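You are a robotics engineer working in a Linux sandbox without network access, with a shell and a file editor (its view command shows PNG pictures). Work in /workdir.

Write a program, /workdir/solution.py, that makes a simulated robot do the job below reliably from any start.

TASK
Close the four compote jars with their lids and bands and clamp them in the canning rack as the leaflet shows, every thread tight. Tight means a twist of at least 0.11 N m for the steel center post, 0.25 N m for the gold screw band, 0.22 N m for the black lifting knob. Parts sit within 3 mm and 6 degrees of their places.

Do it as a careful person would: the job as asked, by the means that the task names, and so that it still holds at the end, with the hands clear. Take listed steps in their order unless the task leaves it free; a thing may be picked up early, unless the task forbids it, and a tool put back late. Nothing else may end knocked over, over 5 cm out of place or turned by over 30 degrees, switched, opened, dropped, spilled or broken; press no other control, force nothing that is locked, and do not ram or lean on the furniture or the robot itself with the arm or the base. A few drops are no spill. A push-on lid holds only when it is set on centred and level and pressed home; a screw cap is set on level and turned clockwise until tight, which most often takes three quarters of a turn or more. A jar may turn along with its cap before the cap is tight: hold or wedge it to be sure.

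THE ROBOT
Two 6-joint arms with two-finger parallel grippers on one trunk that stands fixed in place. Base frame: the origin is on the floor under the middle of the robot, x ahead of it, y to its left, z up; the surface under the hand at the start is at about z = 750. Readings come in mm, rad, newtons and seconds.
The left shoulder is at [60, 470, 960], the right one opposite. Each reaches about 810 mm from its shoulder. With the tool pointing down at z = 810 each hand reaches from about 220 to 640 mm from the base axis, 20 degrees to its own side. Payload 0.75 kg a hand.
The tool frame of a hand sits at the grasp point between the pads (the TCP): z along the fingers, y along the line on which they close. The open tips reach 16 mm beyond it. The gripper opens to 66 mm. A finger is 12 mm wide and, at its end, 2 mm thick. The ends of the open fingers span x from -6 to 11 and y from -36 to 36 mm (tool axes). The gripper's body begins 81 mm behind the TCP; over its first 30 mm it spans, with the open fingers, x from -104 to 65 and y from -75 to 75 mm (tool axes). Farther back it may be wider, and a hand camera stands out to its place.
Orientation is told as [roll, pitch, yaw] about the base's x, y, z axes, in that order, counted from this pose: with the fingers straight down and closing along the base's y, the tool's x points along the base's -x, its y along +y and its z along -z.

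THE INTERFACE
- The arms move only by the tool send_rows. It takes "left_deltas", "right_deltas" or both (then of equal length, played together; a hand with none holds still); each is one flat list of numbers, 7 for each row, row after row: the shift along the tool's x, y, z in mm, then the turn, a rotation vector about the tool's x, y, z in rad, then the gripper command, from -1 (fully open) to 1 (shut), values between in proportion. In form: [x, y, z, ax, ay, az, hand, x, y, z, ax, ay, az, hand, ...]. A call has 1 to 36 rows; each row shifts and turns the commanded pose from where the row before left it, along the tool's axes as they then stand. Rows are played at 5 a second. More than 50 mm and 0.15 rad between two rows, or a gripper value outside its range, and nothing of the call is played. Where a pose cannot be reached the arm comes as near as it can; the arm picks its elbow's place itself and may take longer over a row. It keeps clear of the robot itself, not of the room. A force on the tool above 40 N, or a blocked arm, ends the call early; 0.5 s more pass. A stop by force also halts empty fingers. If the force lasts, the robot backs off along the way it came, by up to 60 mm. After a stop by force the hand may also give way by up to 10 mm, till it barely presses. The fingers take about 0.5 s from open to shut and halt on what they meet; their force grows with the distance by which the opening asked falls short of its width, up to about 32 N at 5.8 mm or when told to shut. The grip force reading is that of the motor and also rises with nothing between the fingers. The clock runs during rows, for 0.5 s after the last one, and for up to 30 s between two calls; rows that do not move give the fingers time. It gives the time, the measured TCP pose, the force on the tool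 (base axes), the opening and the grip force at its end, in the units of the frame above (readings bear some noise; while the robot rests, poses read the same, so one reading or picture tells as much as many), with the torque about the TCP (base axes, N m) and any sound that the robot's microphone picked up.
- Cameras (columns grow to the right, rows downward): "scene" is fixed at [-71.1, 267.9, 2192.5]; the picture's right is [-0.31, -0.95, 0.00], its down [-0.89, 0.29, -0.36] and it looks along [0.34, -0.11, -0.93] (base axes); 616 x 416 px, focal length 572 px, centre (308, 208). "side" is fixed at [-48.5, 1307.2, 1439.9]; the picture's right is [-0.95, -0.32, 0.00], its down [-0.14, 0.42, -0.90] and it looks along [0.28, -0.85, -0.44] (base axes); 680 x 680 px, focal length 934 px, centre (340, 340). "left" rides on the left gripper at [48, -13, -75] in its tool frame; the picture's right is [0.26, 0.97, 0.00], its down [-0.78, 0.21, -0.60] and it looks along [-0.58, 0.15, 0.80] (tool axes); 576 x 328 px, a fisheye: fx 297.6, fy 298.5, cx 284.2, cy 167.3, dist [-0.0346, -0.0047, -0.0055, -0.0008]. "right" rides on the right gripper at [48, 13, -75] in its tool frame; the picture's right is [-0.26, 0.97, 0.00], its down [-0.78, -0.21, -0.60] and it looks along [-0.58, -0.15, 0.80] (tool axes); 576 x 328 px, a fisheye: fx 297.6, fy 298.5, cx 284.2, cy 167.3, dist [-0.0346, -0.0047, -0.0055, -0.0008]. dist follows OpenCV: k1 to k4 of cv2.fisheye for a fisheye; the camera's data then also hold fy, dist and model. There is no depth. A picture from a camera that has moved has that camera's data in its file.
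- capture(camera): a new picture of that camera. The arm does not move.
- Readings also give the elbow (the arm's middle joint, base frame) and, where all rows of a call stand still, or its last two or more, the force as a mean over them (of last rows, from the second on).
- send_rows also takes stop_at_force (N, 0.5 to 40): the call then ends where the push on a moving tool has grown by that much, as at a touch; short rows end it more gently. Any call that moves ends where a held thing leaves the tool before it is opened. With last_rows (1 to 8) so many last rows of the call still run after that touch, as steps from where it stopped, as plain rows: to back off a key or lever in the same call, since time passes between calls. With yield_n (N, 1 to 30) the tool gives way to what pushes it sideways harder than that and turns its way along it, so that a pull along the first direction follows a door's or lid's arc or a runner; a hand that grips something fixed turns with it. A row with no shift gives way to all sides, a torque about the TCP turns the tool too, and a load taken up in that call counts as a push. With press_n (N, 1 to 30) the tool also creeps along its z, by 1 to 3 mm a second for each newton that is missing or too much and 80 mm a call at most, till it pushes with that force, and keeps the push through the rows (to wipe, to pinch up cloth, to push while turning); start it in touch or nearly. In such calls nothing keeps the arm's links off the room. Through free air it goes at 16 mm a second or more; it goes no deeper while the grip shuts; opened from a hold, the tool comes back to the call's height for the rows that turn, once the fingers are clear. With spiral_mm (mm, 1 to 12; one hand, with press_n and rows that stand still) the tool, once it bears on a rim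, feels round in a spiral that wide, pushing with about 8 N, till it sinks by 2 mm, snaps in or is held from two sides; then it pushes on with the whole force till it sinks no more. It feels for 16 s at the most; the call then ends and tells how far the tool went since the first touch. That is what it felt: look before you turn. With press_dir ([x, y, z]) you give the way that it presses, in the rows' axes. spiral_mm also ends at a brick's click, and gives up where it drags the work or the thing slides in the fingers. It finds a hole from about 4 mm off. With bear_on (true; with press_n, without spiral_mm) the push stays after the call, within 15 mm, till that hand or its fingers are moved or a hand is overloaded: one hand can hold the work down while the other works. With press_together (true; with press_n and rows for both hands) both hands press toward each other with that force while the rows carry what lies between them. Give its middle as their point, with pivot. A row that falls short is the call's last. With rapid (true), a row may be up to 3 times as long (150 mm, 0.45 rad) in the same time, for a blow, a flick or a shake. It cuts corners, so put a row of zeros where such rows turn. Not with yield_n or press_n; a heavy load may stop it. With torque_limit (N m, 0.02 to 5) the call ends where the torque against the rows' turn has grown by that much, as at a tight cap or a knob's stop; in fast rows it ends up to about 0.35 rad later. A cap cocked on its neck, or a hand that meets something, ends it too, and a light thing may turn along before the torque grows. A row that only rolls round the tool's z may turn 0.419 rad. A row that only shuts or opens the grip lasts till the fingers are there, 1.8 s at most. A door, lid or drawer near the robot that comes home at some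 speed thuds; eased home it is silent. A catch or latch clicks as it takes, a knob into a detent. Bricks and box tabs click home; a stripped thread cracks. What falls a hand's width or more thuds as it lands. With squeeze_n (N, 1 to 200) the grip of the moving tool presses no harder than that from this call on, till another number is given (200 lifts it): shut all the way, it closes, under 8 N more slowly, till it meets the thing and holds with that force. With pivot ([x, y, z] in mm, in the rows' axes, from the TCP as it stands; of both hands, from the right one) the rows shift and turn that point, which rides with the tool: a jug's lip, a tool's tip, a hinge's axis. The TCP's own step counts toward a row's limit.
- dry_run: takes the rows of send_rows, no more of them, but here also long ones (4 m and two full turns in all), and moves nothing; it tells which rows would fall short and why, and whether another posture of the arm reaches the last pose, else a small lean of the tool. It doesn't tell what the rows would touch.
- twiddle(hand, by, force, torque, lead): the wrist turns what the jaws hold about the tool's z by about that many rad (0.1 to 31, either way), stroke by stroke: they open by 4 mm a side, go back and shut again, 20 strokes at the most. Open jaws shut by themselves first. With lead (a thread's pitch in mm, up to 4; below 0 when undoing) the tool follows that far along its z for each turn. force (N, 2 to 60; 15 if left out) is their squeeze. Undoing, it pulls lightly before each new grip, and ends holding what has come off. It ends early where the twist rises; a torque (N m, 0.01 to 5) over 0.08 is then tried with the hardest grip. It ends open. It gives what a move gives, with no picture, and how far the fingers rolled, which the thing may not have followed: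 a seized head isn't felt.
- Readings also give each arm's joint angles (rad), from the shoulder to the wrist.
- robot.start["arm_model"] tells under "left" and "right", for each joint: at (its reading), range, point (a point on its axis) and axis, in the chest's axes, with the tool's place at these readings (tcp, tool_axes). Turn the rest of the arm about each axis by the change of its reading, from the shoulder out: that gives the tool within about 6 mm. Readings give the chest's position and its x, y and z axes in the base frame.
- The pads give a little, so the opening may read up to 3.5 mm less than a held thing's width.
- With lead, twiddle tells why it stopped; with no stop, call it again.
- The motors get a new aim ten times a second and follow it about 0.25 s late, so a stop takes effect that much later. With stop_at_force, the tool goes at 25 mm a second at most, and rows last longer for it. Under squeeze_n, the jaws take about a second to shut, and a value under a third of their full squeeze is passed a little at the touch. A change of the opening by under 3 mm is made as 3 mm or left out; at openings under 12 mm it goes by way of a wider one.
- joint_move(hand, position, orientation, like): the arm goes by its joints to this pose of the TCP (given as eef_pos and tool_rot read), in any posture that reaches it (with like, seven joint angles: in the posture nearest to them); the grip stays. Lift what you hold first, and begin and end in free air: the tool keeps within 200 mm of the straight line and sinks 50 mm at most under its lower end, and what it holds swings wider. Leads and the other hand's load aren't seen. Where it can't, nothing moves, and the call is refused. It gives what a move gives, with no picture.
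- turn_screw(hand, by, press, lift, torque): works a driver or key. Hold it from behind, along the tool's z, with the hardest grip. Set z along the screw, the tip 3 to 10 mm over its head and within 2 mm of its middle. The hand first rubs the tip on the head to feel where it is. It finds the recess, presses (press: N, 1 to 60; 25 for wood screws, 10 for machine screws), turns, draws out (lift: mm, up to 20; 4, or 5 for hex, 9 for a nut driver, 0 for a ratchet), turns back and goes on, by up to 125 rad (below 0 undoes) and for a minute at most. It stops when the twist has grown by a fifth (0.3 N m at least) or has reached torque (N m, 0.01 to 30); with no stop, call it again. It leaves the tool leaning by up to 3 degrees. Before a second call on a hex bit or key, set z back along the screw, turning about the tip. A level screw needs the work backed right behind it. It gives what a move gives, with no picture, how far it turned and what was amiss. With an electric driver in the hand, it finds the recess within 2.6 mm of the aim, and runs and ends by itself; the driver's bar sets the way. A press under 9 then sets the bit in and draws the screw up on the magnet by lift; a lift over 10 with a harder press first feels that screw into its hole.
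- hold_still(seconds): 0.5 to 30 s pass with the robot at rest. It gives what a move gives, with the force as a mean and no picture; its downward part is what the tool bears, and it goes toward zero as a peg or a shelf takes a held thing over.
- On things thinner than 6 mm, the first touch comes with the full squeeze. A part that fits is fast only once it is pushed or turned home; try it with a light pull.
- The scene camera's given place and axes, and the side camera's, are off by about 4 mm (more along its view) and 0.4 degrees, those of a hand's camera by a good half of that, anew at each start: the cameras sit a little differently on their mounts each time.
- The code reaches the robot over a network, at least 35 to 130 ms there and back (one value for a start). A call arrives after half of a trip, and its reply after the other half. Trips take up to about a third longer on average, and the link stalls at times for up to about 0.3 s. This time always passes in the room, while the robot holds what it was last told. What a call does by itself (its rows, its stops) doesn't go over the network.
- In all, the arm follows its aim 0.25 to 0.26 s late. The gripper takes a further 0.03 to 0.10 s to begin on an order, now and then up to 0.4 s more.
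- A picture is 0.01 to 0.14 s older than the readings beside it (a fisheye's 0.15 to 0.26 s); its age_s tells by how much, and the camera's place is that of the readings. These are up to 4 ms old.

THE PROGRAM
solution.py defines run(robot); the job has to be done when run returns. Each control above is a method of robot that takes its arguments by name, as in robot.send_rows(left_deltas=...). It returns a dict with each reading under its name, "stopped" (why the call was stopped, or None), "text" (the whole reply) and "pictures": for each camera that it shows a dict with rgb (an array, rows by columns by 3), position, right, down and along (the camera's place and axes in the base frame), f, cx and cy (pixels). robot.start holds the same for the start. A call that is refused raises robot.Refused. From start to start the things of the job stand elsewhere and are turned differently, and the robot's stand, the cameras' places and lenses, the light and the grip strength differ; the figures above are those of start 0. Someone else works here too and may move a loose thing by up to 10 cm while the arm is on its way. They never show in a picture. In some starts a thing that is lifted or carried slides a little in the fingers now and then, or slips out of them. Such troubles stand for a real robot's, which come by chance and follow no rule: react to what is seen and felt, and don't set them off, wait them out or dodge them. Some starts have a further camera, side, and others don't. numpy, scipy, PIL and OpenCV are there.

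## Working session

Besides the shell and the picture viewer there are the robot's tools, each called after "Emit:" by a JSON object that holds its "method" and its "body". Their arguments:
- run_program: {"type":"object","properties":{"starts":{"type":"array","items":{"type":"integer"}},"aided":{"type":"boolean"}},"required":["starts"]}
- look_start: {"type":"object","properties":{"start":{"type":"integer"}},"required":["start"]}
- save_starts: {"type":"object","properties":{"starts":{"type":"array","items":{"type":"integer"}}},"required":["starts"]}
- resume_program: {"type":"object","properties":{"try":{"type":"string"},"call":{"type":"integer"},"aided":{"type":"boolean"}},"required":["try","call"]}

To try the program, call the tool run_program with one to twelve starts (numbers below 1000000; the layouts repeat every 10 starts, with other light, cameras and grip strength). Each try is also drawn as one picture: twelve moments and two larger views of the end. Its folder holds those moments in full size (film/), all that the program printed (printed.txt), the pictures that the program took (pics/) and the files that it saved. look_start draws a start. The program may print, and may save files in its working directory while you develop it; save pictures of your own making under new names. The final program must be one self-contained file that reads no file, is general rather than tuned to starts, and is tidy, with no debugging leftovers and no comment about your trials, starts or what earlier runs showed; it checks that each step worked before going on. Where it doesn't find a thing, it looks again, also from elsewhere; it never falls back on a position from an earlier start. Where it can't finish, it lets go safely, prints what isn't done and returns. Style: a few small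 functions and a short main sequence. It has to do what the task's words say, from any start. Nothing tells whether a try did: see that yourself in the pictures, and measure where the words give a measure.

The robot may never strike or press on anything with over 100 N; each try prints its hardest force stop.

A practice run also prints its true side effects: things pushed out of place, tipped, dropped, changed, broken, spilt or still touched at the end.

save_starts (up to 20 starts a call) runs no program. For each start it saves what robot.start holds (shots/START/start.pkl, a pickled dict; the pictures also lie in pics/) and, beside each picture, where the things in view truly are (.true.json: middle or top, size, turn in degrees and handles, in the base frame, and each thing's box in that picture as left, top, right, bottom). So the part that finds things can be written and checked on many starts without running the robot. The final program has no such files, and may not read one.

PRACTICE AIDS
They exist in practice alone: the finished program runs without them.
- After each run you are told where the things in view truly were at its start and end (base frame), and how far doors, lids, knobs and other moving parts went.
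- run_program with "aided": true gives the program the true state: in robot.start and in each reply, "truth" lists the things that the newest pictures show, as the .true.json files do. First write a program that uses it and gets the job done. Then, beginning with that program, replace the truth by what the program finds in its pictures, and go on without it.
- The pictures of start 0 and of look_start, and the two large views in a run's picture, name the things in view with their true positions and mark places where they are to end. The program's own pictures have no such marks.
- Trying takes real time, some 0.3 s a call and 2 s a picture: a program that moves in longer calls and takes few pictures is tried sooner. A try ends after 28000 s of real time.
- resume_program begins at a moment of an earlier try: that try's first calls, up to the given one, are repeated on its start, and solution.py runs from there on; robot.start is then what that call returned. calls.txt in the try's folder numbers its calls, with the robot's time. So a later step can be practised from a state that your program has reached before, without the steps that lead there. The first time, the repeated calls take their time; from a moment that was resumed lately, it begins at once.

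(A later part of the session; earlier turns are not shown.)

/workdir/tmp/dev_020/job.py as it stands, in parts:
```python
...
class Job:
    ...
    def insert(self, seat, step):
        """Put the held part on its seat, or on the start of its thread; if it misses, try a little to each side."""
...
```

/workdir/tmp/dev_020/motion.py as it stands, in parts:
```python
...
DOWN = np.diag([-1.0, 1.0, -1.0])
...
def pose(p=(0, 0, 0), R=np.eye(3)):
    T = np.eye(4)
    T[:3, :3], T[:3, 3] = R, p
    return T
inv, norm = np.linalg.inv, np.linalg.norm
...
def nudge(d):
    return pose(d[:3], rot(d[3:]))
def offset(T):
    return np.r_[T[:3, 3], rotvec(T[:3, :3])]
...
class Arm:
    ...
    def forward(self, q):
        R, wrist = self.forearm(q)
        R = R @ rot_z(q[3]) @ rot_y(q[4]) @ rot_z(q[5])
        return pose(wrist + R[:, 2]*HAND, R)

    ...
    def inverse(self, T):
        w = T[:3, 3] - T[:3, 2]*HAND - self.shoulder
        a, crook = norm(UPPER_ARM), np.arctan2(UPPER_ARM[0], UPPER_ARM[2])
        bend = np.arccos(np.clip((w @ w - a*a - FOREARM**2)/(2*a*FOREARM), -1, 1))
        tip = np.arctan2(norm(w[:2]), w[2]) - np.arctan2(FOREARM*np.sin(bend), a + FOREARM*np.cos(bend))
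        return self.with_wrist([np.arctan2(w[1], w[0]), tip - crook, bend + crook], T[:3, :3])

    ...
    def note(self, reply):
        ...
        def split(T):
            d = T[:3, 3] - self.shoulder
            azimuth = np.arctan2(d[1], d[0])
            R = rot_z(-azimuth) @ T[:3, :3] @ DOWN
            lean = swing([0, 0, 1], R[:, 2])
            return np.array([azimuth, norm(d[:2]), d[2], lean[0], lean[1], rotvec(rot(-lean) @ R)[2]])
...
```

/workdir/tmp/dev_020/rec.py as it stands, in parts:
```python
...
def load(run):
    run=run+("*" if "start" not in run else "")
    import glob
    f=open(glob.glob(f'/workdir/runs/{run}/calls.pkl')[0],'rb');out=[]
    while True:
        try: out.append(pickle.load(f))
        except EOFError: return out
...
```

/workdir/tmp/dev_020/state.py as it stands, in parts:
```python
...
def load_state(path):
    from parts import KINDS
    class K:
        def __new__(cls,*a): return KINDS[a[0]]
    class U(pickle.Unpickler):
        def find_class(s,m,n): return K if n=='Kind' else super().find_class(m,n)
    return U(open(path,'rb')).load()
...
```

```bash
cd /workdir; cat dev/job.py | sed -n 331,560p; cat dev/main.py; cat tmp/t71.py; cat tmp/sol_batch.py; cat tmp/build.py
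```

```text
        step = kind.period or np.pi/36
        return min((seat @ pose(R=rot_z(a)) for a in np.arange(0, 2*np.pi - 0.01, step)), key=cost)

    def over(self, seat, height):
        """The tool's pose with the held part that high over its seat."""
        return self.rack.T @ lift(seat, height) @ inv(self.builder.held.T)

    def standing(self, seat):
        """Where the held part's foot is, counted from its seat."""
        return offset(inv(self.rack.T @ seat) @ self.builder.tool @ self.builder.held.T)*[1, 1, 1, 57.3, 57.3, 57.3]

    def lower(self, seat, step):
        """From just over its entry, lower the held part as far as it goes; True if that is home, or the start of its thread."""
        hand = self.builder
        hand.sink(self.standing(seat)[2] - step.entry + 2.5)
        log('  enter', self.standing(seat), hand.force)
        for _ in range(14):
            was = self.standing(seat)[2]
            if was > step.thread + 4:
                hand.step(self.over(seat, max(was - 6, step.thread)), hand.held.T[2, 3])
                log('  down', self.standing(seat), hand.force)
            if self.standing(seat)[2] > was - 1.5:
                hand.press(2)
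                log('  press', self.standing(seat), hand.force)
            if self.standing(seat)[2] > was - 1:
                break
        hand.check_hold()
        return self.standing(seat)[2] < step.thread + min((step.entry - step.thread)/2 + 0.3, 4)

    def rack_near(self, *poses):
        """The rack's pose in a new picture, near one of these; it may hang from the held part."""
        hand, guesses = self.builder, [T @ pose(R=rot_z(a)) for T in poses for a in np.arange(-0.3, 0.31, 0.06)]
        fit = search([hand.look()], self.group(), guesses, [3, 3, 3, 0.05, 0.05, 0.08], 14, [(hand.held.kind.shape, hand.tool @ hand.held.T)])
        log('  deck', offset(inv(self.rack.T) @ fit.T)*[1, 1, 1, 57, 57, 57], fit.share, fit.count)
        show(hand.view, self.group(), fit, 'deck')
        return fit.T

    def caught(self, seat, step):
        """Give the held part its first stroke and a light pull; if its thread has caught, it stays put or takes the rack along."""
        hand = self.builder
        if not step.twist or hand.held.kind.name == 'band':
            return True
        hand.twist(self.stroke(hand.held.kind, seat)[1], step.twist)
        rack, was = self.rack_near(self.rack.T), hand.tool
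        hand.step(lift(was, 8))
        rise = hand.tool[2, 3] - was[2, 3]
        log('  pull', rise, self.standing(seat), hand.force)
        if rise > 2.5:
            rise -= (self.rack_near(rack, hand.tool @ inv(was) @ rack) - rack)[2, 3]
            log('  of which apart', rise)
            if rise < 2.5:
                hand.step(was)
        return rise < 2.5

    def insert(self, seat, step):
        """Put the held part on its seat, or on the start of its thread; if it misses, try a little to each side."""
        hand, kind = self.builder, self.builder.held.kind
        hand.travel(self.over(seat, step.entry + 20), self.around())
        for k, side in enumerate([(0, 0)]*3 + around(1.0) + around(1.8, np.pi/4)):
            aside = pose([*side, 0]) @ seat
            for within, short in ((2, (4, 9)), (0.5 if kind.count == 1 else 0.7, (2, 5.5)))[k > 0:]:
                hand.weigh_up(hand.look())
                if hand.held.T[2, 2] > -0.985 or abs(hand.held.T[2, 3] - kind.tips - 16) > 7:
                    raise Trouble(f'the {kind.name} has slid in the fingers')
                self.track(hand)
                ok = hand.settle(self.over(aside, step.entry), hand.held.T[2, 3], within, short)
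                log('  lined up', k, ok, self.standing(aside))
                hand.check_hold()
            if self.lower(aside, step) and self.caught(seat, step):
                return
            hand.go(lift(hand.tool, step.entry + 10 - self.standing(seat)[2]), self.over(aside, step.entry + 10), step=8)
        raise Trouble(f'the {kind.name} does not go onto its seat')

    def sight(self, kind, seat):
        """Look at a part that should be on its seat, and at the rack under it; its pose in the rack, or None if it is not there."""
        view, sigma = self.builder.look(), [1.5, 1.5, 1, 0.01, 0.01, 0.08]
        self.track(self.builder, Thing(kind, self.rack.T @ seat))
        screens = [(t.kind.shape, t.T) for t in self.assembly()]
        fit = search([view], alone(kind), [self.rack.T @ seat], sigma, 0, screens)
        if fit.share < 0.8*kind.clear:
            guesses = [self.rack.T @ seat @ pose([0, 0, z], rot_z(a)) for a in np.arange(0, kind.period + 0.01, 0.15) for z in (-3, 0, 3)]
            other = search([view], alone(kind), guesses, sigma, 4, screens)
            fit = other if other.share > fit.share + 0.08 else fit
        log('  sighted', kind.name, offset(inv(self.rack.T @ seat) @ fit.T)*[1, 1, 1, 57, 57, 57], fit.share, fit.count)
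        show(view, alone(kind), fit, 'sight', screens)
        return inv(self.rack.T) @ fit.T if fit.share > 0.6*kind.clear else None

    def look_again(self, kind, seat):
        """Like sight, but from above and from one side after another."""
        hand = self.builder
        for spin in (0, 1.2, -1.2):
            hand.travel(hand.upright(apply(self.rack.T @ seat, [0, 0, kind.height + 45]), spin), self.around())
            found = self.sight(kind, seat)
            if found is not None:
                return found
        self.seat, self.lost = None, Thing(kind, self.rack.T @ seat)
        raise Trouble(f'the {kind.name} is not on its seat')

    def regrip(self, kind, roll):
        """Let go of a part that is on its thread, roll back and take it again, centred by sight."""
        hand = self.builder
        seat = pose([*self.seat[:2, 3], self.seat[2, 3] + self.standing(self.seat)[2]])
        hand.held = None
        hand.relax()
        hand.open(kind.opening)
        back = hand.q[5] - roll + 0.1
        hand.follow([hand.q - [0, 0, 0, 0, 0, back - (back % kind.period if kind.period else 0.1)]])
        facing = rot_z(yaw(inv(self.rack.T) @ hand.tool @ inv(top_grip(kind))))
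        found = self.sight(kind, pose(seat[:3, 3], facing))
        if found is None:
            raise Trouble(f'the {kind.name} is not seen between the fingers')
        W = self.rack.T @ pose(found[:3, 3], facing)
        hand.close_on(Thing(kind, W), W @ top_grip(kind))

    def screw(self):
        """Turn the part on the seat, stroke by stroke, till it is tight."""
        hand, kind, step = self.builder, self.fitting, STEPS[self.fitting.name]
        start, end = self.stroke(kind, self.seat)
        if not hand.held:
            found = self.look_again(kind, lift(self.seat, step.thread/2))
            part = Thing(kind, self.rack.T @ self.turned(kind, found, top_grip(kind)))
            hand.grasp(part, part.T @ top_grip(kind), self.around())
        for stroke in range(16):
            if hand.q[5] > end - 0.6:
                self.regrip(kind, start)
            hand.press(1)
            tight = hand.twist(end, step.twist)
            log('  stroke', stroke, tight, self.standing(self.seat), hand.gap, hand.reply['stopped'])
            hand.check_hold()
            if tight:
                return
        raise Trouble(f'the {kind.name} does not get tight')

    def accept(self):
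        """Let go of the part and see that it sits where it should."""
        hand, kind, step, seat, found = self.builder, self.fitting, STEPS[self.fitting.name], self.seat, None
        if hand.held:
            seat = pose(seat[:3, 3], rot_z(yaw(inv(self.rack.T) @ hand.tool @ hand.held.T)))
            hand.release()
            found = self.sight(kind, seat)
        if found is None or not sits(found, seat):
            found = self.look_again(kind, seat)
        if not sits(found, seat):
            if not step.twist:
                self.seat, self.lost = None, Thing(kind, self.rack.T @ found)
            raise Trouble(f'the {kind.name} does not sit right')
        self.fitted.append(Thing(kind, pose([*found[:2, 3]*(kind.count > 1), step.seat], rot_z(yaw(found)))))
        for part in self.stack(seat):
            part.T[:2, 3] = self.fitted[-1].T[:2, 3]
        self.phantoms, self.seat = [], None

    def missing(self):
        """The names of the parts that are still to be fitted, in order."""
        return [name for name in STEPS for _ in range(KINDS[name].count - sum(t.kind.name == name for t in self.fitted))]

    def fit(self):
        """Fetch the next part and fit it, or go on with the one that is on its seat already."""
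        while self.doubted and self.seat is None:
            lid = self.doubted.pop()
            self.fitted.remove(lid)
            self.fitting, self.seat = lid.kind, lid.T
            self.accept()
        hand = self.builder
        if self.seat is None:
            kind = self.fitting = KINDS[self.missing()[0]]
            log('=== fit', kind.name)
            step = STEPS[kind.name]
            if kind.name == 'plate':  # it will hide the rack, so the rack is sighted beforehand from the same posture
                hand.travel(self.rack.T @ pose([0, 0, step.seat + step.entry + kind.tips + 20], DOWN), self.around())
                hand.look()
                self.track(hand)
            seat = self.turned(kind, self.fetch(kind), inv(hand.held.T))
            self.insert(seat, step)
            self.seat = seat
        if STEPS[self.fitting.name].twist:
            self.screw()
        self.accept()

    def let_go(self):
        """Free both hands: a part that is on its seat stays there, any other is put on the board."""
        for hand in self.hands:
            if hand.held and hand.held.kind is not RACK and (self.seat is None or hand is not self.builder):
                try:
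                    hand.lost = self.put_away(hand)
                except Trouble as trouble:
                    print(trouble)
                if hand.held:
                    hand.lost = Thing(hand.held.kind, hand.tool @ hand.held.T)
            if hand.lost and hand.lost.kind is not RACK and self.seat is None:
                self.lost = hand.lost
                self.doubted = [t for t in self.fitted if t.kind.name == 'lid' and self.stack(t.T)[-1] is t]
            hand.lost = None
            if not hand.parked:
                hand.release()

    def put_away(self, hand):
        thing, things = Thing(hand.held.kind, hand.tool @ hand.held.T), self.around()
        xy, room = self.spots(thing.kind, things)
        cost = -np.minimum(room, 25) + 0.3*np.abs(norm(xy - hand.shoulder[:2], axis=1) - 470).clip(80)
        for place in xy[np.argsort(cost)[:200:4]]:
            W = self.put_pose(hand, thing, hand.tool, level(thing.T, 0)[:3, :3], place, things)
            if W is not None:
                return hand.set_down(W, things)

    def attempt(self, action):
        """Do a step of the job; where it goes wrong, let go, find what has gone astray and begin it anew."""
        for k in range(ATTEMPTS):
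            try:
                if self.lost:
                    self.retrieve()
                return action()
            except (Trouble, self.robot.Refused) as trouble:
                print(f'{trouble}: trying again')
                log('!!!', trouble)
                self.phantoms = self.phantoms if k % 3 < 2 else []
                self.let_go()
        raise Trouble('a step failed again and again')

    def withdraw(self):
        """Leave both hands empty and out of the way, as far as that can be done."""
        for action in [self.let_go] + [lambda hand=hand: hand.park(self.around()) for hand in self.hands]:
            try:
                action()
            except Exception as error:
                print(error)
from job import *

def run(robot):
    job = Job(robot)
    try:
        job.attempt(job.prepare)
        job.attempt(job.bring_rack)
        while job.missing():
            job.attempt(job.fit)
        print('The jars are closed and clamped in the rack.')
    except Exception as error:
        print(f'Giving up: {error}. Not fitted: {", ".join(job.missing())}.')
    job.withdraw()
import sys,glob; sys.path.insert(0,'/workdir/dev')
from job import *; import state; from rec import load
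run,st,a,b=sys.argv[1],*map(int,sys.argv[2:5])
job=state.load_state(glob.glob(f'runs/{run}/state/{st:04d}*')[0]);h=job.builder;c=load(run)
for i in range(a,b):
    n,k,o,e=c[i]
    if n=='capture': continue
    h.note(o);T=h.tool
    near=sorted((round(t.apart(apply(T,hand_points(h.gap))),1),t.kind.name) for t in job.assembly() if norm(t.centre[:2]-T[:2,3])>15)
    print(i,T[:3,3].round(1),np.degrees(h.q).round(1),h.force,round(h.gap),near[:2])
import sys; sys.path.insert(0,'/workdir/dev')
from job import *; from rec import *; import dbg, traceback, state, harness, builtins
def run(robot):
    robot=dbg.robot=Rec(robot)
    import job as J; J.print=lambda *a: log('  print',*a)
    try: main(robot)
    except Exception: log(traceback.format_exc()); print(traceback.format_exc()[-200:])
def main(robot):
    harness.watch(robot)
    job=Job(robot);job.attempt(job.prepare);state.save(job,robot,'prepared')
    job.attempt(job.bring_rack)
    while job.missing():
        state.save(job,robot,job.missing()[0]);job.attempt(job.fit)
    job.withdraw()
    log('=== done')
import re,sys,ast
HEAD='''"""Close four compote jars with lids and bands and clamp them in the canning rack.

The scene camera tells roughly where the loose parts are. The hand cameras then give their exact poses, by fitting the edges
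of simple solid models to the pictures; looks at the rack calibrate both arms. One arm builds, in the leaflet's order, and
the other brings parts within its reach. Every part is looked at on its seat before the next one is fetched.
Lengths are in mm, angles in rad; a pose is a 4 x 4 matrix in the base frame unless another frame is named.
"""
from collections import namedtuple

import cv2
import numpy as np
from scipy.optimize import least_squares
from scipy.spatial.transform import Rotation
'''
TITLES=dict(motion='Moving an arm',vision='Fitting models to pictures',parts='The parts',survey='The scene from above',hand='Finding, taking and putting down',job='The job',main=None)
out=HEAD
for name,title in TITLES.items():
    lines=[l for l in open(f'/workdir/dev/{name}.py').read().split('\n') if not re.match(r'\s*(log|show)\(|from \S+ import|import |\s*miss = self.tool',l)]
    s='\n'.join(lines).strip('\n').replace('ok = hand.settle','hand.settle')
    out+='\n\n'+(f'# ---- {title} ----\n\n' if title else '')+s+'\n'
out=re.sub(r'\n+(def |class |# ---- )',r'\n\n\n\1',out)
out=re.sub(r'(# ---- .*\n)\n\n',r'\1\n',out)
L=out.split('\n');tree=ast.parse(out)
for node in reversed(tree.body):
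    if isinstance(node,(ast.FunctionDef,ast.ClassDef)):
        k=node.end_lineno
        while k<len(L) and L[k]=='': k+=1
        if k<len(L): L[node.end_lineno:k]=['','']
out='\n'.join(L);ast.parse(out)
open(sys.argv[1],'w').write(out);print(len(L),'lines; longest',max(map(len,L)))
```

```bash
cd /workdir; export OMP_NUM_THREADS=1; awk -F'[][]' '1' runs/020_start101/log.txt | grep -n -E '^\[?(109[0-9]|11[0-3][0-9])' | cut -c1-220 | head -50; ls runs/020_start101/state
```

```text
725:[1091]   rack [0.20 -0.23 -0.12 -0.05 0.08 0.28] 0.74 86 at [463.6 137.1 761.7] [-0.02 0.07 0.93]
726:[1091]   sighted collar [-0.24 0.79 -0.02 0.07 0.02 -0.25] 0.94 48
727:[1091] === fit knob t=2490
728:[1092] travel left [140.0 710.0 1020.0] top 1020.00 err [0.98 -2.85 7.09] None
729:[1093] survey knob(431,-4)0.38
730:[1095] travel right [427.8 -7.34 847.0] top 1020.64 err [1.21 3.77 -3.05] None
731:[1097]   find knob 1 [431.  -5. 762.] t0 0.56 16;
732:[1097]   FIND knob [431.  -5. 774.] t0 TRUE [427.0, -6.0, 774.0] t 0 
733:[1097] move aside knob right 0 [431.0 -4.68 774.5] to [362.8 0.38 762.0] tilt 0.05 new 0.00 tool [0.09 0.10 -0.99]
734:[1098] travel right [429.3 -6.52 816.8] top 843.73 err [5.45 -0.21 -13.9] None
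735:[1100]   again [-0.48 -0.06 0.08] 0.54 57
736:[1102]     settled 2
737:[1115]     settled not
738:[1115]   print something keeps the fingers from the knob: trying again
739:[1115] !!! something keeps the fingers from the knob
740:[1118] === fit knob t=2538
741:[1120] travel right [140.0 -710.0 1020.0] top 1020.00 err [-2.36 8.65 1.42] None
742:[1121] survey knob(431,-4)0.37
743:[1123] travel right [427.8 -7.34 847.0] top 1021.42 err [0.89 4.60 -2.08] None
744:[1125]   find knob 1 [431.  -5. 762.] t0 0.58 18;
745:[1125]   FIND knob [431.  -5. 774.] t0 TRUE [427.0, -6.0, 774.0] t 0 
746:[1125] move aside knob right 0 [431.0 -4.70 774.4] to [362.1 -0.71 762.0] tilt 0.13 new 0.00 tool [-0.01 0.13 -0.99]
747:[1126] travel right [431.2 -7.17 816.7] top 844.80 err [2.92 -0.04 -17.5] None
748:[1128]   again [-0.47 0.08 0.05] 0.54 57
749:[1130]     settled 2
0035_post.pkl
0035_prepared.pkl
0119_jar.pkl
0158_jar.pkl
0191_jar.pkl
0230_jar.pkl
0267_lid.pkl
0327_lid.pkl
0382_lid.pkl
0438_lid.pkl
0496_band.pkl
0617_band.pkl
0723_band.pkl
0832_band.pkl
0955_plate.pkl
1008_collar.pkl
1091_knob.pkl
```

```bash
cd /workdir; export OMP_NUM_THREADS=1; cat > tmp/t80.py <<'E'
import sys,glob; sys.path.insert(0,'/workdir/dev')
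from job import *; import state; from rec import load
run,st,side,a,b=sys.argv[1],int(sys.argv[2]),int(sys.argv[3]),*map(int,sys.argv[4:6])
job=state.load_state(glob.glob(f'runs/{run}/state/{st:04d}*')[0]);h=job.hands[side];c=load(run)
np.set_printoptions(precision=1,suppress=True,linewidth=200)
print('err',np.degrees(h.error))
for i in range(a,b):
    n,k,o,e=c[i]
    if n=='capture': continue
    h.note(o);T=h.tool
    r=np.array(k.get(h.side+'_deltas',[0]*7)).reshape(-1,7)
    print(i,n[:4],len(r),T[:3,3],np.degrees(h.read),h.force,round(h.gap),o[h.side+'_joint angles'][2],o['stopped'], 'sum',r[:,:3].sum(0))
    if len(sys.argv)>6: print(o['text'][:400])
E
python3 tmp/t80.py 020_start101 1091 1 1094 1118; sed -n 749,830p runs/020_start101/log.txt | grep -E 'move aside|travel right \[4|settled|gripped' | cut -c1-200
```

```text
err [-1.  -0.5  0.6  2.8 -1.2 -0.9]
1094 send 36 [429.   -3.5 844.3] [52.7 64.1 25.1 -3.1 92.1  0.8] [0.3 0.3 1.1] 66 0.0 None sum [-331.2  917.6  124.5]
1095 send 2 [429.   -3.6 843.9] [52.7 64.1 25.1 -3.1 92.1  0.8] [1.1 1.2 0.9] 66 0.0 None sum [0. 0. 0.]
1096 hold 1 [429.1  -3.8 843.7] [52.7 64.1 25.1 -3.1 92.1  0.8] [1.4 1.9 0.3] 66 0.0 None sum [0 0 0]
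1098 send 5 [434.8  -6.7 802.9] [52.2 56.9 47.5 -3.4 70.3  4.7] [ 4.9  6.1 -1.2] 52 0.0 None sum [-5.8 -4.5 25.2]
1099 hold 1 [434.9  -6.6 803.1] [52.2 56.9 47.5 -3.4 70.2  4.7] [ 5.   6.3 -1.7] 52 0.0 None sum [0 0 0]
1101 send 3 [431.8  -7.7 807.7] [52.4 55.1 50.2 -3.4 68.7  4.8] [ 4.7  6.  -1.8] 52 0.0 None sum [ 2.3  3.8 -6.1]
1102 send 2 [430.2  -6.4 808. ] [52.6 55.1 50.2 -3.4 68.7  4.8] [ 3.4  4.6 -1.6] 52 0.0 None sum [ 0.1  2.6 -0.1]
1103 send 3 [431.3  -3.3 793.3] [52.7 57.1 49.1 -3.4 67.7  4.7] [-3.  -4.1  0.8] 52 0.0 None sum [ 2.3  2.6 31.8]
1104 send 4 [429.4  -4.7 783.8] [52.7 58.3 48.4 -3.5 68.3  4.8] [-1.5 -3.8  1.7] 52 0.0 None sum [ 5.   0.3 10. ]
1105 send 4 [431.   -3.3 785.2] [52.7 58.  48.9 -3.5 67.3  4.5] [ 3.9  4.5 -0.7] 52 0.0 None sum [ -7.4  -2.  -20.5]
1106 send 4 [429.5  -6.1 785.5] [52.7 57.9 49.  -3.7 68.1  4.5] [ 1.8  2.2 -1.3] 52 0.0 None sum [ 5.5 -0.4  4.2]
1107 send 2 [429.5  -6.2 784.5] [52.7 57.8 49.4 -3.8 67.7  4.6] [ 2.2  3.5 -0.3] 52 0.0 None sum [0.9 0.3 5. ]
1108 send 2 [430.   -5.7 784.5] [52.7 57.8 49.4 -3.8 67.5  4.6] [ 1.   0.8 -1. ] 52 0.0 None sum [0.  0.2 2.3]
1109 send 2 [430.1  -5.7 784.6] [52.7 57.8 49.4 -3.8 67.5  4.6] [ 0.8  0.5 -0.7] 52 0.0 None sum [0.8 0.1 2.1]
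1110 send 2 [430.4  -5.6 786.1] [52.7 57.8 49.  -3.8 67.9  4.6] [-3.7 -4.9  0.6] 52 0.0 None sum [0.9 0.1 2.2]
1111 send 2 [430.4  -5.6 786.1] [52.7 57.8 49.  -3.8 67.9  4.6] [0.2 0.6 0.1] 52 0.0 None sum [ 1.2 -0.1 -0. ]
1112 send 2 [429.1  -6.8 784. ] [52.7 57.9 49.4 -3.8 67.9  4.6] [-2.6 -3.8  0.8] 52 0.0 None sum [ 0.2 -0.  -0. ]
1113 send 2 [429.3  -6.6 784.1] [52.7 57.9 49.3 -3.8 67.9  4.6] [-2.2 -4.3  1.8] 52 0.0 None sum [0.3 0.3 3.8]
1114 send 2 [429.6  -6.  783.1] [52.7 58.  49.3 -3.8 67.6  4.6] [-1.6 -0.6  1.7] 52 0.0 None sum [1.2 0.1 2.4]
1115 send 2 [428.7  -7.  779.5] [52.8 58.5 49.  -3.9 68.   4.6] [-3.4 -5.7  1.5] 52 0.0 None sum [0.5 0.1 1.3]
1116 send 1 [429.1  -6.5 779.4] [52.8 58.7 48.6 -3.9 68.2  4.6] [-4.3 -7.   1.6] 52 0.0 None sum [-1.  -1.   0.8]
1117 send 2 [431.   -6.8 779.7] [52.6 59.2 47.5 -3.8 69.   4.4] [-2.5 -4.7  3.1] 66 0.0 None sum [0. 0. 0.]
[1130]     settled 2
[1143]     settled not
[1151] travel right [427.8 -7.34 847.0] top 1020.75 err [1.59 2.56 1.13] None
[1153] move aside knob right 0 [431.0 -4.59 773.9] to [362.4 -0.59 762.0] tilt 0.07 new 0.00 tool [0.13 0.01 -0.99]
[1154] travel right [428.5 -4.72 816.2] top 847.84 err [3.71 3.17 -14.4] None
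[1168]     settled not
[1181]     settled not
[1189] travel right [427.8 -7.34 847.0] top 1019.20 err [2.30 2.97 -0.04] None
[1191] move aside knob right 0 [431.2 -4.50 774.0] to [362.2 -0.64 762.0] tilt 0.12 new 0.00 tool [0.13 0.01 -0.99]
[1192] travel right [422.7 -4.96 816.2] top 846.78 err [5.08 6.79 4.33] None
[1206]     settled not
[1219]     settled not
[1227] travel right [427.8 -7.34 847.0] top 1019.64 err [-0.21 4.77 2.02] None
[1229] move aside knob right 0 [430.8 -4.41 774.5] to [362.2 -0.64 762.0] tilt 0.16 new 0.00 tool [-0.01 0.13 -0.99]
[1230] travel right [431.3 -12.9 816.8] top 848.94 err [2.71 2.37 -15.1] None
[1234]     settled 2
[1247]     settled not
[1255] travel right [427.8 -7.34 847.0] top 1019.13 err [0.56 4.57 -1.65] None
[1257] move aside knob right 0 [431.1 -4.80 774.6] to [362.1 -0.70 762.0] tilt 0.14 new 0.00 tool [0.28 0.26 -0.92]
[1258] travel right [421.3 -13.7 814.9] top 845.26 err [5.58 3.07 -12.6] None
[1261]     settled 1
[1271]     settled 9
[1272]   gripped [0.15 -0.20 0.94] 32.50 [7.74 -0.17 25.4] [1.00 -0.20 0.20]
[1276]     settled 1
[1292]     settled 3
[1294]     settled 1
[1295]   gripped [0.21 0.51 0.11] 32.50 [0.65 0.14 24.7] [-1.40 3.90 3.90]
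[1300]     settled 1
[1305]     settled 3
```

```bash
cd /workdir; export OMP_NUM_THREADS=1; cat > tmp/t81.py <<'E'
import sys,glob; sys.path.insert(0,'/workdir/dev')
from job import *; import state; from rec import load
run,side,a,b=sys.argv[1],*map(int,sys.argv[2:5])
job=state.load_state(sorted(glob.glob(f'runs/{run}/state/*'))[0]);h=job.hands[side];c=load(run)
np.set_printoptions(precision=1,suppress=True,linewidth=200)
C=None
for i,(n,k,o,e) in enumerate(c[:b]):
    if n=='joint_move' and k['hand']==h.side:
        C=pose(k['position'],Rotation.from_euler('xyz',k['orientation']).as_matrix()@DOWN)
        if i>=a: print(i,'joint_move')
    if n=='send_rows' and h.side+'_deltas' in k:
        r=np.array(k[h.side+'_deltas']).reshape(-1,7);low=9
        for x in r:
            C=C@nudge(x[:6]);low=min(low,h.inverse(C)[2])
        h.note(o)
        if i>=a: print(i,len(r),'aim-read',np.degrees(h.inverse(C)-h.read),'cart',offset(inv(h.forward(h.read))@C)*[1,1,1,57,57,57],'read',np.degrees(h.read),'low %.1f'%np.degrees(low),h.force,o['stopped'], [l for l in o['text'].split('\n') if 'short' in l or 'reach' in l])
E
python3 tmp/t81.py 020_start101 1 1 1135 | tail -62
```

```text
1018 3 aim-read [-0.2 -4.7  9.  -0.1 -5.  -0. ] cart [ 3.2 -2.7 -3.4  0.1 -0.7 -0. ] read [47.4 65.4 21.8 -2.8 77.7  0.8] low 30.7 [0.6 1.  0.9] None []
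1021 6 aim-read [ 0.  -3.2  2.3 -0.3 -1.9  0.4] cart [-14.5  -1.  -20.5   0.1  -2.8   0.1] read [46.5 57.  54.9 -3.2 40.8  1.8] low 39.8 [ 5.3  5.7 -2.8] None []
1024 3 aim-read [ 0.2 -3.1  2.  -0.2 -1.9  0.2] cart [-15.3   1.4 -20.1  -0.   -2.9  -0.2] read [46.6 56.3 55.2 -3.3 40.7  2. ] low 57.2 [ 4.2  5.7 -1.4] None []
1025 3 aim-read [ 0.3 -2.9  1.9 -0.2 -1.8 -0. ] cart [-14.8   2.1 -19.4  -0.1  -2.8  -0.3] read [47.  56.3 55.3 -3.4 40.6  2.2] low 57.2 [ 3.6  4.4 -2.1] None []
1026 2 aim-read [ 0.3 -2.8  1.9 -0.1 -1.7 -0. ] cart [-14.3   2.1 -18.8  -0.1  -2.7  -0.3] read [47.  56.2 55.3 -3.4 40.6  2.2] low 57.2 [ 4.1  4.6 -2.9] None []
1027 4 aim-read [ 0.2 -2.8  1.5 -0.2 -1.3  0.1] cart [-15.    1.7 -19.3  -0.   -2.6  -0.1] read [47.  56.2 55.7 -3.4 40.6  2. ] low 57.2 [ 3.4  4.7 -2.3] None []
1028 3 aim-read [ 0.1 -3.   1.6 -0.1 -1.8 -0.1] cart [-17.4   0.7 -20.9  -0.1  -3.2  -0.2] read [47.1 56.2 55.6 -3.5 40.6  2.2] low 57.2 [ 0.5 -0.8 -1.7] None []
1029 5 aim-read [ 0.1 -2.9  1.5  0.1 -1.2 -0.1] cart [-15.5   0.3 -20.1  -0.1  -2.5  -0.1] read [47.1 55.9 55.7 -4.2 40.1  2.3] low 57.2 [ 5.3  5.1 -2.3] None []
1030 3 aim-read [-0.1 -0.9  1.1  0.1 -1.5 -0.3] cart [-4.2 -0.8 -3.9 -0.1 -1.3 -0.2] read [47.1 59.5 51.  -3.5 41.5  2.4] low 52.1 [-3.7 -4.9  1.4] None []
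1031 2 aim-read [-0.1 -0.6  1.3 -0.4 -1.6  0. ] cart [-1.4 -1.7 -1.1  0.3 -1.  -0.3] read [47.1 59.9 50.8 -3.6 40.8  2.1] low 52.1 [-4.2 -5.1  4.8] None []
1032 4 aim-read [-0.1 -0.7  1.4 -0.6 -1.5  0.1] cart [-0.7 -2.3 -1.4  0.3 -0.8 -0.2] read [47.1 60.  50.7 -3.7 40.8  2. ] low 52.1 [-5.5 -4.5  4.6] None []
1033 4 aim-read [-0.2 -0.9  1.8 -0.6 -1.6  0. ] cart [ 0.3 -2.9 -1.6  0.4 -0.7 -0.4] read [47.2 60.2 50.3 -4.  41.1  2.1] low 52.1 [-3.2 -2.7  5.5] None []
1034 4 aim-read [-0.2 -0.9  2.  -0.1 -1.7  0.2] cart [ 1.3 -2.2 -1.1  0.1 -0.6  0.2] read [47.1 60.2 50.1 -3.8 41.6  1.9] low 52.1 [-2.6 -1.5  5.6] None []
1035 4 aim-read [-0.2 -0.9  2.  -0.4 -1.5  0. ] cart [ 2.2 -3.  -1.1  0.3 -0.4 -0.1] read [47.1 60.2 50.1 -3.9 41.6  2.1] low 52.1 [-2.7 -1.7  5.8] None []
1036 2 aim-read [-0.2 -0.9  2.  -0.4 -1.5  0. ] cart [ 2.2 -3.  -1.1  0.3 -0.4 -0.1] read [47.1 60.2 50.1 -3.9 41.6  2.1] low 52.1 [-3.5 -1.9  5.9] None []
1037 2 aim-read [-0.2 -0.9  2.  -0.4 -1.4  0. ] cart [ 2.2 -3.  -1.1  0.3 -0.4 -0.1] read [47.1 60.2 50.1 -3.9 41.6  2.1] low 52.1 [-3.2 -2.8  7.1] None []
1038 2 aim-read [-0.2 -0.9  2.  -0.4 -1.4  0. ] cart [ 2.3 -3.  -1.1  0.3 -0.4 -0.1] read [47.1 60.2 50.1 -3.9 41.6  2.1] low 52.1 [-2.4 -2.1  6.1] None []
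1039 2 aim-read [-0.2 -0.9  2.  -0.3 -1.4 -0.1] cart [ 2.3 -3.  -1.1  0.2 -0.3 -0.1] read [47.1 60.2 50.1 -4.  41.6  2.2] low 52.1 [-3.6 -3.1  5.3] None []
1040 2 aim-read [-0.2 -0.9  2.  -0.4 -1.4  0. ] cart [ 2.4 -3.  -1.1  0.3 -0.3 -0.1] read [47.1 60.2 50.1 -3.9 41.6  2.1] low 52.1 [-4.  -4.1  6.6] None []
1041 4 aim-read [-0.2 -1.   2.3 -0.2 -1.9 -0.1] cart [ 2.1 -2.5 -0.9  0.1 -0.6 -0.1] read [47.1 60.3 49.8 -4.1 42.1  2.2] low 52.1 [-0.9 -0.2  5.6] None []
1042 2 aim-read [-0.2 -1.   2.2 -0.2 -1.4 -0. ] cart [ 3.2 -2.5 -1.1  0.1 -0.2 -0. ] read [47.1 60.3 49.9 -4.1 41.9  2.2] low 52.1 [-0.1 -0.7 10.5] None []
1043 3 aim-read [-0.4 -1.   2.1 -0.2 -1.3 -0.1] cart [ 3.3 -4.8 -1.   0.2 -0.1  0.1] read [47.3 60.3 50.  -4.1 41.8  2.2] low 52.1 [-1.   0.2  7.3] None []
1044 20 aim-read [ 0.1 -0.5  1.  -0.7 -1.2  0.6] cart [ 0.5  0.8 -1.4 -0.7 -0.5 -0.2] read [ 66.4  40.3  86.1 -36.1  38.5  66.5] low 50.1 [0.  0.1 0.8] None []
1047 4 aim-read [ 0.1 -0.4  0.9 -1.4 -0.8  1.6] cart [ 0.4 -0.9 -0.9 -0.2 -0.6  0.1] read [ 65.8  41.8  86.1 -37.8  34.9  68.3] low 87.1 [-0.2  0.   1.5] None []
1048 3 aim-read [ 0.3 -0.1  0.8 -1.  -0.8  1.5] cart [ 3.7  1.4  0.5 -0.3 -0.3  0.1] read [ 65.8  42.5  86.3 -38.6  34.7  69.2] low 87.1 [-1.3 -3.   5.8] None []
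1049 1 aim-read [ 0.  -1.5  0.9 -0.6 -1.   0.7] cart [-6.7  1.9 -9.1 -1.2 -1.2  0.4] read [ 65.8  42.5  86.1 -38.   35.   68.5] low 87.0 [-1.5 -0.8 -0.4] None []
1050 2 aim-read [-0.1 -1.5  1.  -0.8 -1.   0.7] cart [-6.9  0.7 -8.6 -1.1 -1.2  0.3] read [ 65.9  42.5  86.  -37.8  35.   68.5] low 87.0 [ 0.8 -0.4 -0.9] None []
1051 4 aim-read [ 0.2 -2.4  1.6 -0.8 -0.9  1.1] cart [ -6.4   1.  -14.3  -1.2  -1.4   0.5] read [ 67.1  36.8  89.  -36.5  37.5  67.8] low 88.3 [ 2.   2.9 -3.2] None []
1052 36 aim-read [-0.4  0.2 -0.5 -0.1 -0.7 -0.5] cart [-4.5 -1.9 -1.5  0.1 -0.9 -0.1] read [-70.1 -21.6 119.2  -3.4  83.    2.2] low 91.7 [ 1.2 -1.6 -0.5] None []
1053 2 aim-read [-0.4  0.2 -0.5 -0.1 -0.8 -0.5] cart [-4.9 -1.9 -1.5  0.1 -1.  -0.1] read [-70.1 -21.6 119.2  -3.4  83.1   2.2] low 118.7 [ 0.1 -1.7 -0.4] None []
1094 36 aim-read [ 0.  -3.3  5.6 -0.1 -3.2  0.1] cart [ 2.1 -0.4 -4.2  0.  -0.9 -0.1] read [52.7 64.1 25.1 -3.1 92.1  0.8] low 30.7 [0.3 0.3 1.1] None []
1095 2 aim-read [ 0.  -3.3  5.6 -0.  -3.2  0.1] cart [ 2.  -0.4 -4.5  0.  -0.9 -0.1] read [52.7 64.1 25.1 -3.1 92.1  0.8] low 30.7 [1.1 1.2 0.9] None []
1098 5 aim-read [ 0.  -3.4  2.7 -0.2 -2.1  0.2] cart [ -5.3  -1.  -20.6  -0.   -2.8   0.2] read [52.2 56.9 47.5 -3.4 70.3  4.7] low 40.3 [ 4.9  6.1 -1.2] None []
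1101 3 aim-read [ 0.3 -3.1  2.  -0.2 -1.3  0.1] cart [ -5.1   1.4 -21.4  -0.1  -2.4  -0.2] read [52.4 55.1 50.2 -3.4 68.7  4.8] low 50.6 [ 4.7  6.  -1.8] None []
1102 2 aim-read [ 0.3 -3.1  2.  -0.2 -1.3  0.1] cart [ -4.9   2.  -21.1  -0.1  -2.4  -0.2] read [52.6 55.1 50.2 -3.4 68.7  4.8] low 52.2 [ 3.4  4.6 -1.6] None []
1103 3 aim-read [ 0.3 -1.1  1.4 -0.1 -1.7 -0. ] cart [-2.6  2.6 -4.2 -0.1 -1.4 -0.3] read [52.7 57.1 49.1 -3.4 67.7  4.7] low 50.5 [-3.  -4.1  0.8] None []
1104 4 aim-read [ 0.2 -1.3  2.1  0.  -2.1 -0.1] cart [-0.9  1.9 -3.1 -0.2 -1.3 -0.3] read [52.7 58.3 48.4 -3.5 68.3  4.8] low 50.5 [-1.5 -3.8  1.7] None []
1105 4 aim-read [ 0.2 -3.4  2.5 -0.4 -1.7  0.2] cart [ -6.   -0.  -22.5   0.2  -2.7  -0.1] read [52.7 58.  48.9 -3.5 67.3  4.5] low 50.5 [ 3.9  4.5 -0.7] None []
1106 4 aim-read [ 0.2 -2.9  2.3 -0.3 -1.5  0.2] cart [ -3.4   0.4 -17.4   0.1  -2.   -0.1] read [52.7 57.9 49.  -3.7 68.1  4.5] low 51.4 [ 1.8  2.2 -1.3] None []
1107 2 aim-read [ 0.2 -2.3  2.  -0.2 -1.4  0.1] cart [ -2.8   0.7 -13.5   0.1  -1.7  -0.1] read [52.7 57.8 49.4 -3.8 67.7  4.6] low 51.4 [ 2.2  3.5 -0.3] None []
1108 2 aim-read [ 0.2 -2.1  2.  -0.2 -1.4  0.1] cart [ -2.2   0.8 -11.3   0.1  -1.5  -0.1] read [52.7 57.8 49.4 -3.8 67.5  4.6] low 51.4 [ 1.   0.8 -1. ] None []
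1109 2 aim-read [ 0.2 -1.9  2.  -0.2 -1.4  0.1] cart [-1.4  1.  -9.1  0.1 -1.3 -0.2] read [52.7 57.8 49.4 -3.8 67.5  4.6] low 51.4 [ 0.8  0.5 -0.7] None []
1110 2 aim-read [ 0.2 -1.7  2.4 -0.2 -1.9  0.1] cart [-0.2  1.4 -5.4  0.1 -1.2 -0.2] read [52.7 57.8 49.  -3.8 67.9  4.6] low 51.4 [-3.7 -4.9  0.6] None []
1111 2 aim-read [ 0.2 -1.7  2.4 -0.2 -1.5  0.1] cart [ 1.   1.3 -5.4  0.1 -0.9 -0.2] read [52.7 57.8 49.  -3.8 67.9  4.6] low 51.4 [0.2 0.6 0.1] None []
1112 2 aim-read [ 0.2 -1.7  2.  -0.2 -1.5  0.1] cart [-0.7  1.  -7.2  0.1 -1.2 -0.2] read [52.7 57.9 49.4 -3.8 67.9  4.6] low 51.4 [-2.6 -3.8  0.8] None []
1113 2 aim-read [ 0.2 -1.3  2.1 -0.2 -1.9  0.1] cart [-0.3  1.2 -3.3  0.1 -1.1 -0.2] read [52.7 57.9 49.3 -3.8 67.9  4.6] low 51.4 [-2.2 -4.3  1.8] None []
1114 2 aim-read [ 0.2 -1.2  2.1 -0.2 -1.5  0.1] cart [ 1.5  1.1 -2.   0.1 -0.6 -0.2] read [52.7 58.  49.3 -3.8 67.6  4.6] low 51.4 [-1.6 -0.6  1.7] None []
1115 2 aim-read [ 0.1 -1.6  2.4 -0.1 -1.9  0.1] cart [ 0.3  0.9 -4.1 -0.  -1.1 -0.2] read [52.8 58.5 49.  -3.9 68.   4.6] low 51.4 [-3.4 -5.7  1.5] None []
1116 1 aim-read [-0.  -1.   1.4  0.  -1.1  0. ] cart [-0.  -0.1 -3.4 -0.1 -0.7 -0. ] read [52.8 58.7 48.6 -3.9 68.2  4.6] low 50.0 [-4.3 -7.   1.6] None []
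1117 2 aim-read [ 0.2 -1.5  2.5 -0.1 -1.9  0.2] cart [ 1.   1.5 -3.3 -0.  -0.9 -0.1] read [52.6 59.2 47.5 -3.8 69.   4.4] low 50.0 [-2.5 -4.7  3.1] None []
1118 5 aim-read [ 0.2 -3.8  3.  -0.1 -2.4  0. ] cart [ -4.6   0.6 -23.2  -0.1  -3.1  -0.1] read [52.7 56.8 45.6 -3.8 75.3  4.6] low 48.6 [ 1.3  1.  -2.2] None []
1119 36 aim-read [-0.3 -0.3 -0.  -0.2 -0.5 -0.2] cart [-1.6 -1.7 -1.4  0.1 -0.9  0. ] read [-70.3 -21.2 118.7  -3.   82.8   1.1] low 44.9 [ 1.3 -1.8  0.6] None []
1120 3 aim-read [-0.2 -0.2 -0.1 -0.2 -0.6 -0.2] cart [-2.3 -1.3 -1.2  0.1 -0.9 -0. ] read [-70.4 -21.3 118.8  -3.   82.9   1.1] low 118.7 [ 1.2 -3.2  0.5] None []
1122 36 aim-read [-0.1 -3.6  5.8 -0.1 -3.3 -0.1] cart [ 1.8 -1.4 -6.5  0.  -1.1 -0.2] read [52.8 64.  24.9 -3.  92.2  0.9] low 30.7 [0.2 0.7 0.7] None []
1123 2 aim-read [-0.1 -3.6  5.6 -0.  -3.1 -0.1] cart [ 1.9 -1.2 -7.5  0.  -1.  -0.2] read [52.8 64.  25.1 -3.  92.   0.9] low 30.7 [0.5 0.8 0. ] None []
1126 10 aim-read [-0.1 -3.6  3.   0.3 -1.8 -0.4] cart [ -3.2  -1.8 -22.    1.5  -2.   -0.2] read [ 50.4  59.4  43.3   2.2  74.3 -43.7] low 30.2 [ 2.2  3.8 -1.9] None []
1129 3 aim-read [ 0.1 -3.5  2.8  0.3 -1.8 -0.3] cart [ -4.8  -0.4 -21.8   1.5  -2.   -0.4] read [ 50.4  57.8  45.    2.5  73.5 -43.7] low 46.3 [ 4.7  6.8 -1.5] None []
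1130 2 aim-read [ 0.2 -3.4  2.6  0.2 -1.7 -0.4] cart [ -5.6   0.1 -21.7   1.5  -2.   -0.5] read [ 50.5  57.7  45.2   2.5  73.5 -43.7] low 47.8 [ 4.3  5.3 -0.6] None []
1131 3 aim-read [ 0.1 -1.3  2.1  0.3 -1.5 -0.4] cart [-0.6  2.2 -2.3  0.2 -0.7 -0.4] read [ 50.9  59.1  45.4   2.6  71.7 -43.9] low 47.2 [-0.5 -1.   1.3] None []
1132 2 aim-read [ 0.1 -1.4  2.2  0.1 -1.5 -0.3] cart [-0.3  1.2 -3.6  0.5 -0.6 -0.4] read [ 50.9  60.   45.3   2.8  71.7 -44. ] low 47.5 [-2.  -2.3  0.4] None []
1133 4 aim-read [ 0.1 -3.4  2.3 -0.1 -1.6 -0.1] cart [ -5.3  -2.7 -22.6   1.9  -1.9  -0.3] read [ 50.9  60.2  45.2   2.7  71.8 -44.2] low 47.5 [ 2.3  4.  -1.9] None []
1134 5 aim-read [ 0.1 -3.2  2.4  0.1 -1.7 -0.2] cart [ -5.1  -2.2 -20.8   1.7  -1.9  -0.2] read [ 50.9  60.1  45.1   2.4  72.  -44.2] low 47.5 [ 0.4  1.5 -0.9] None []
```

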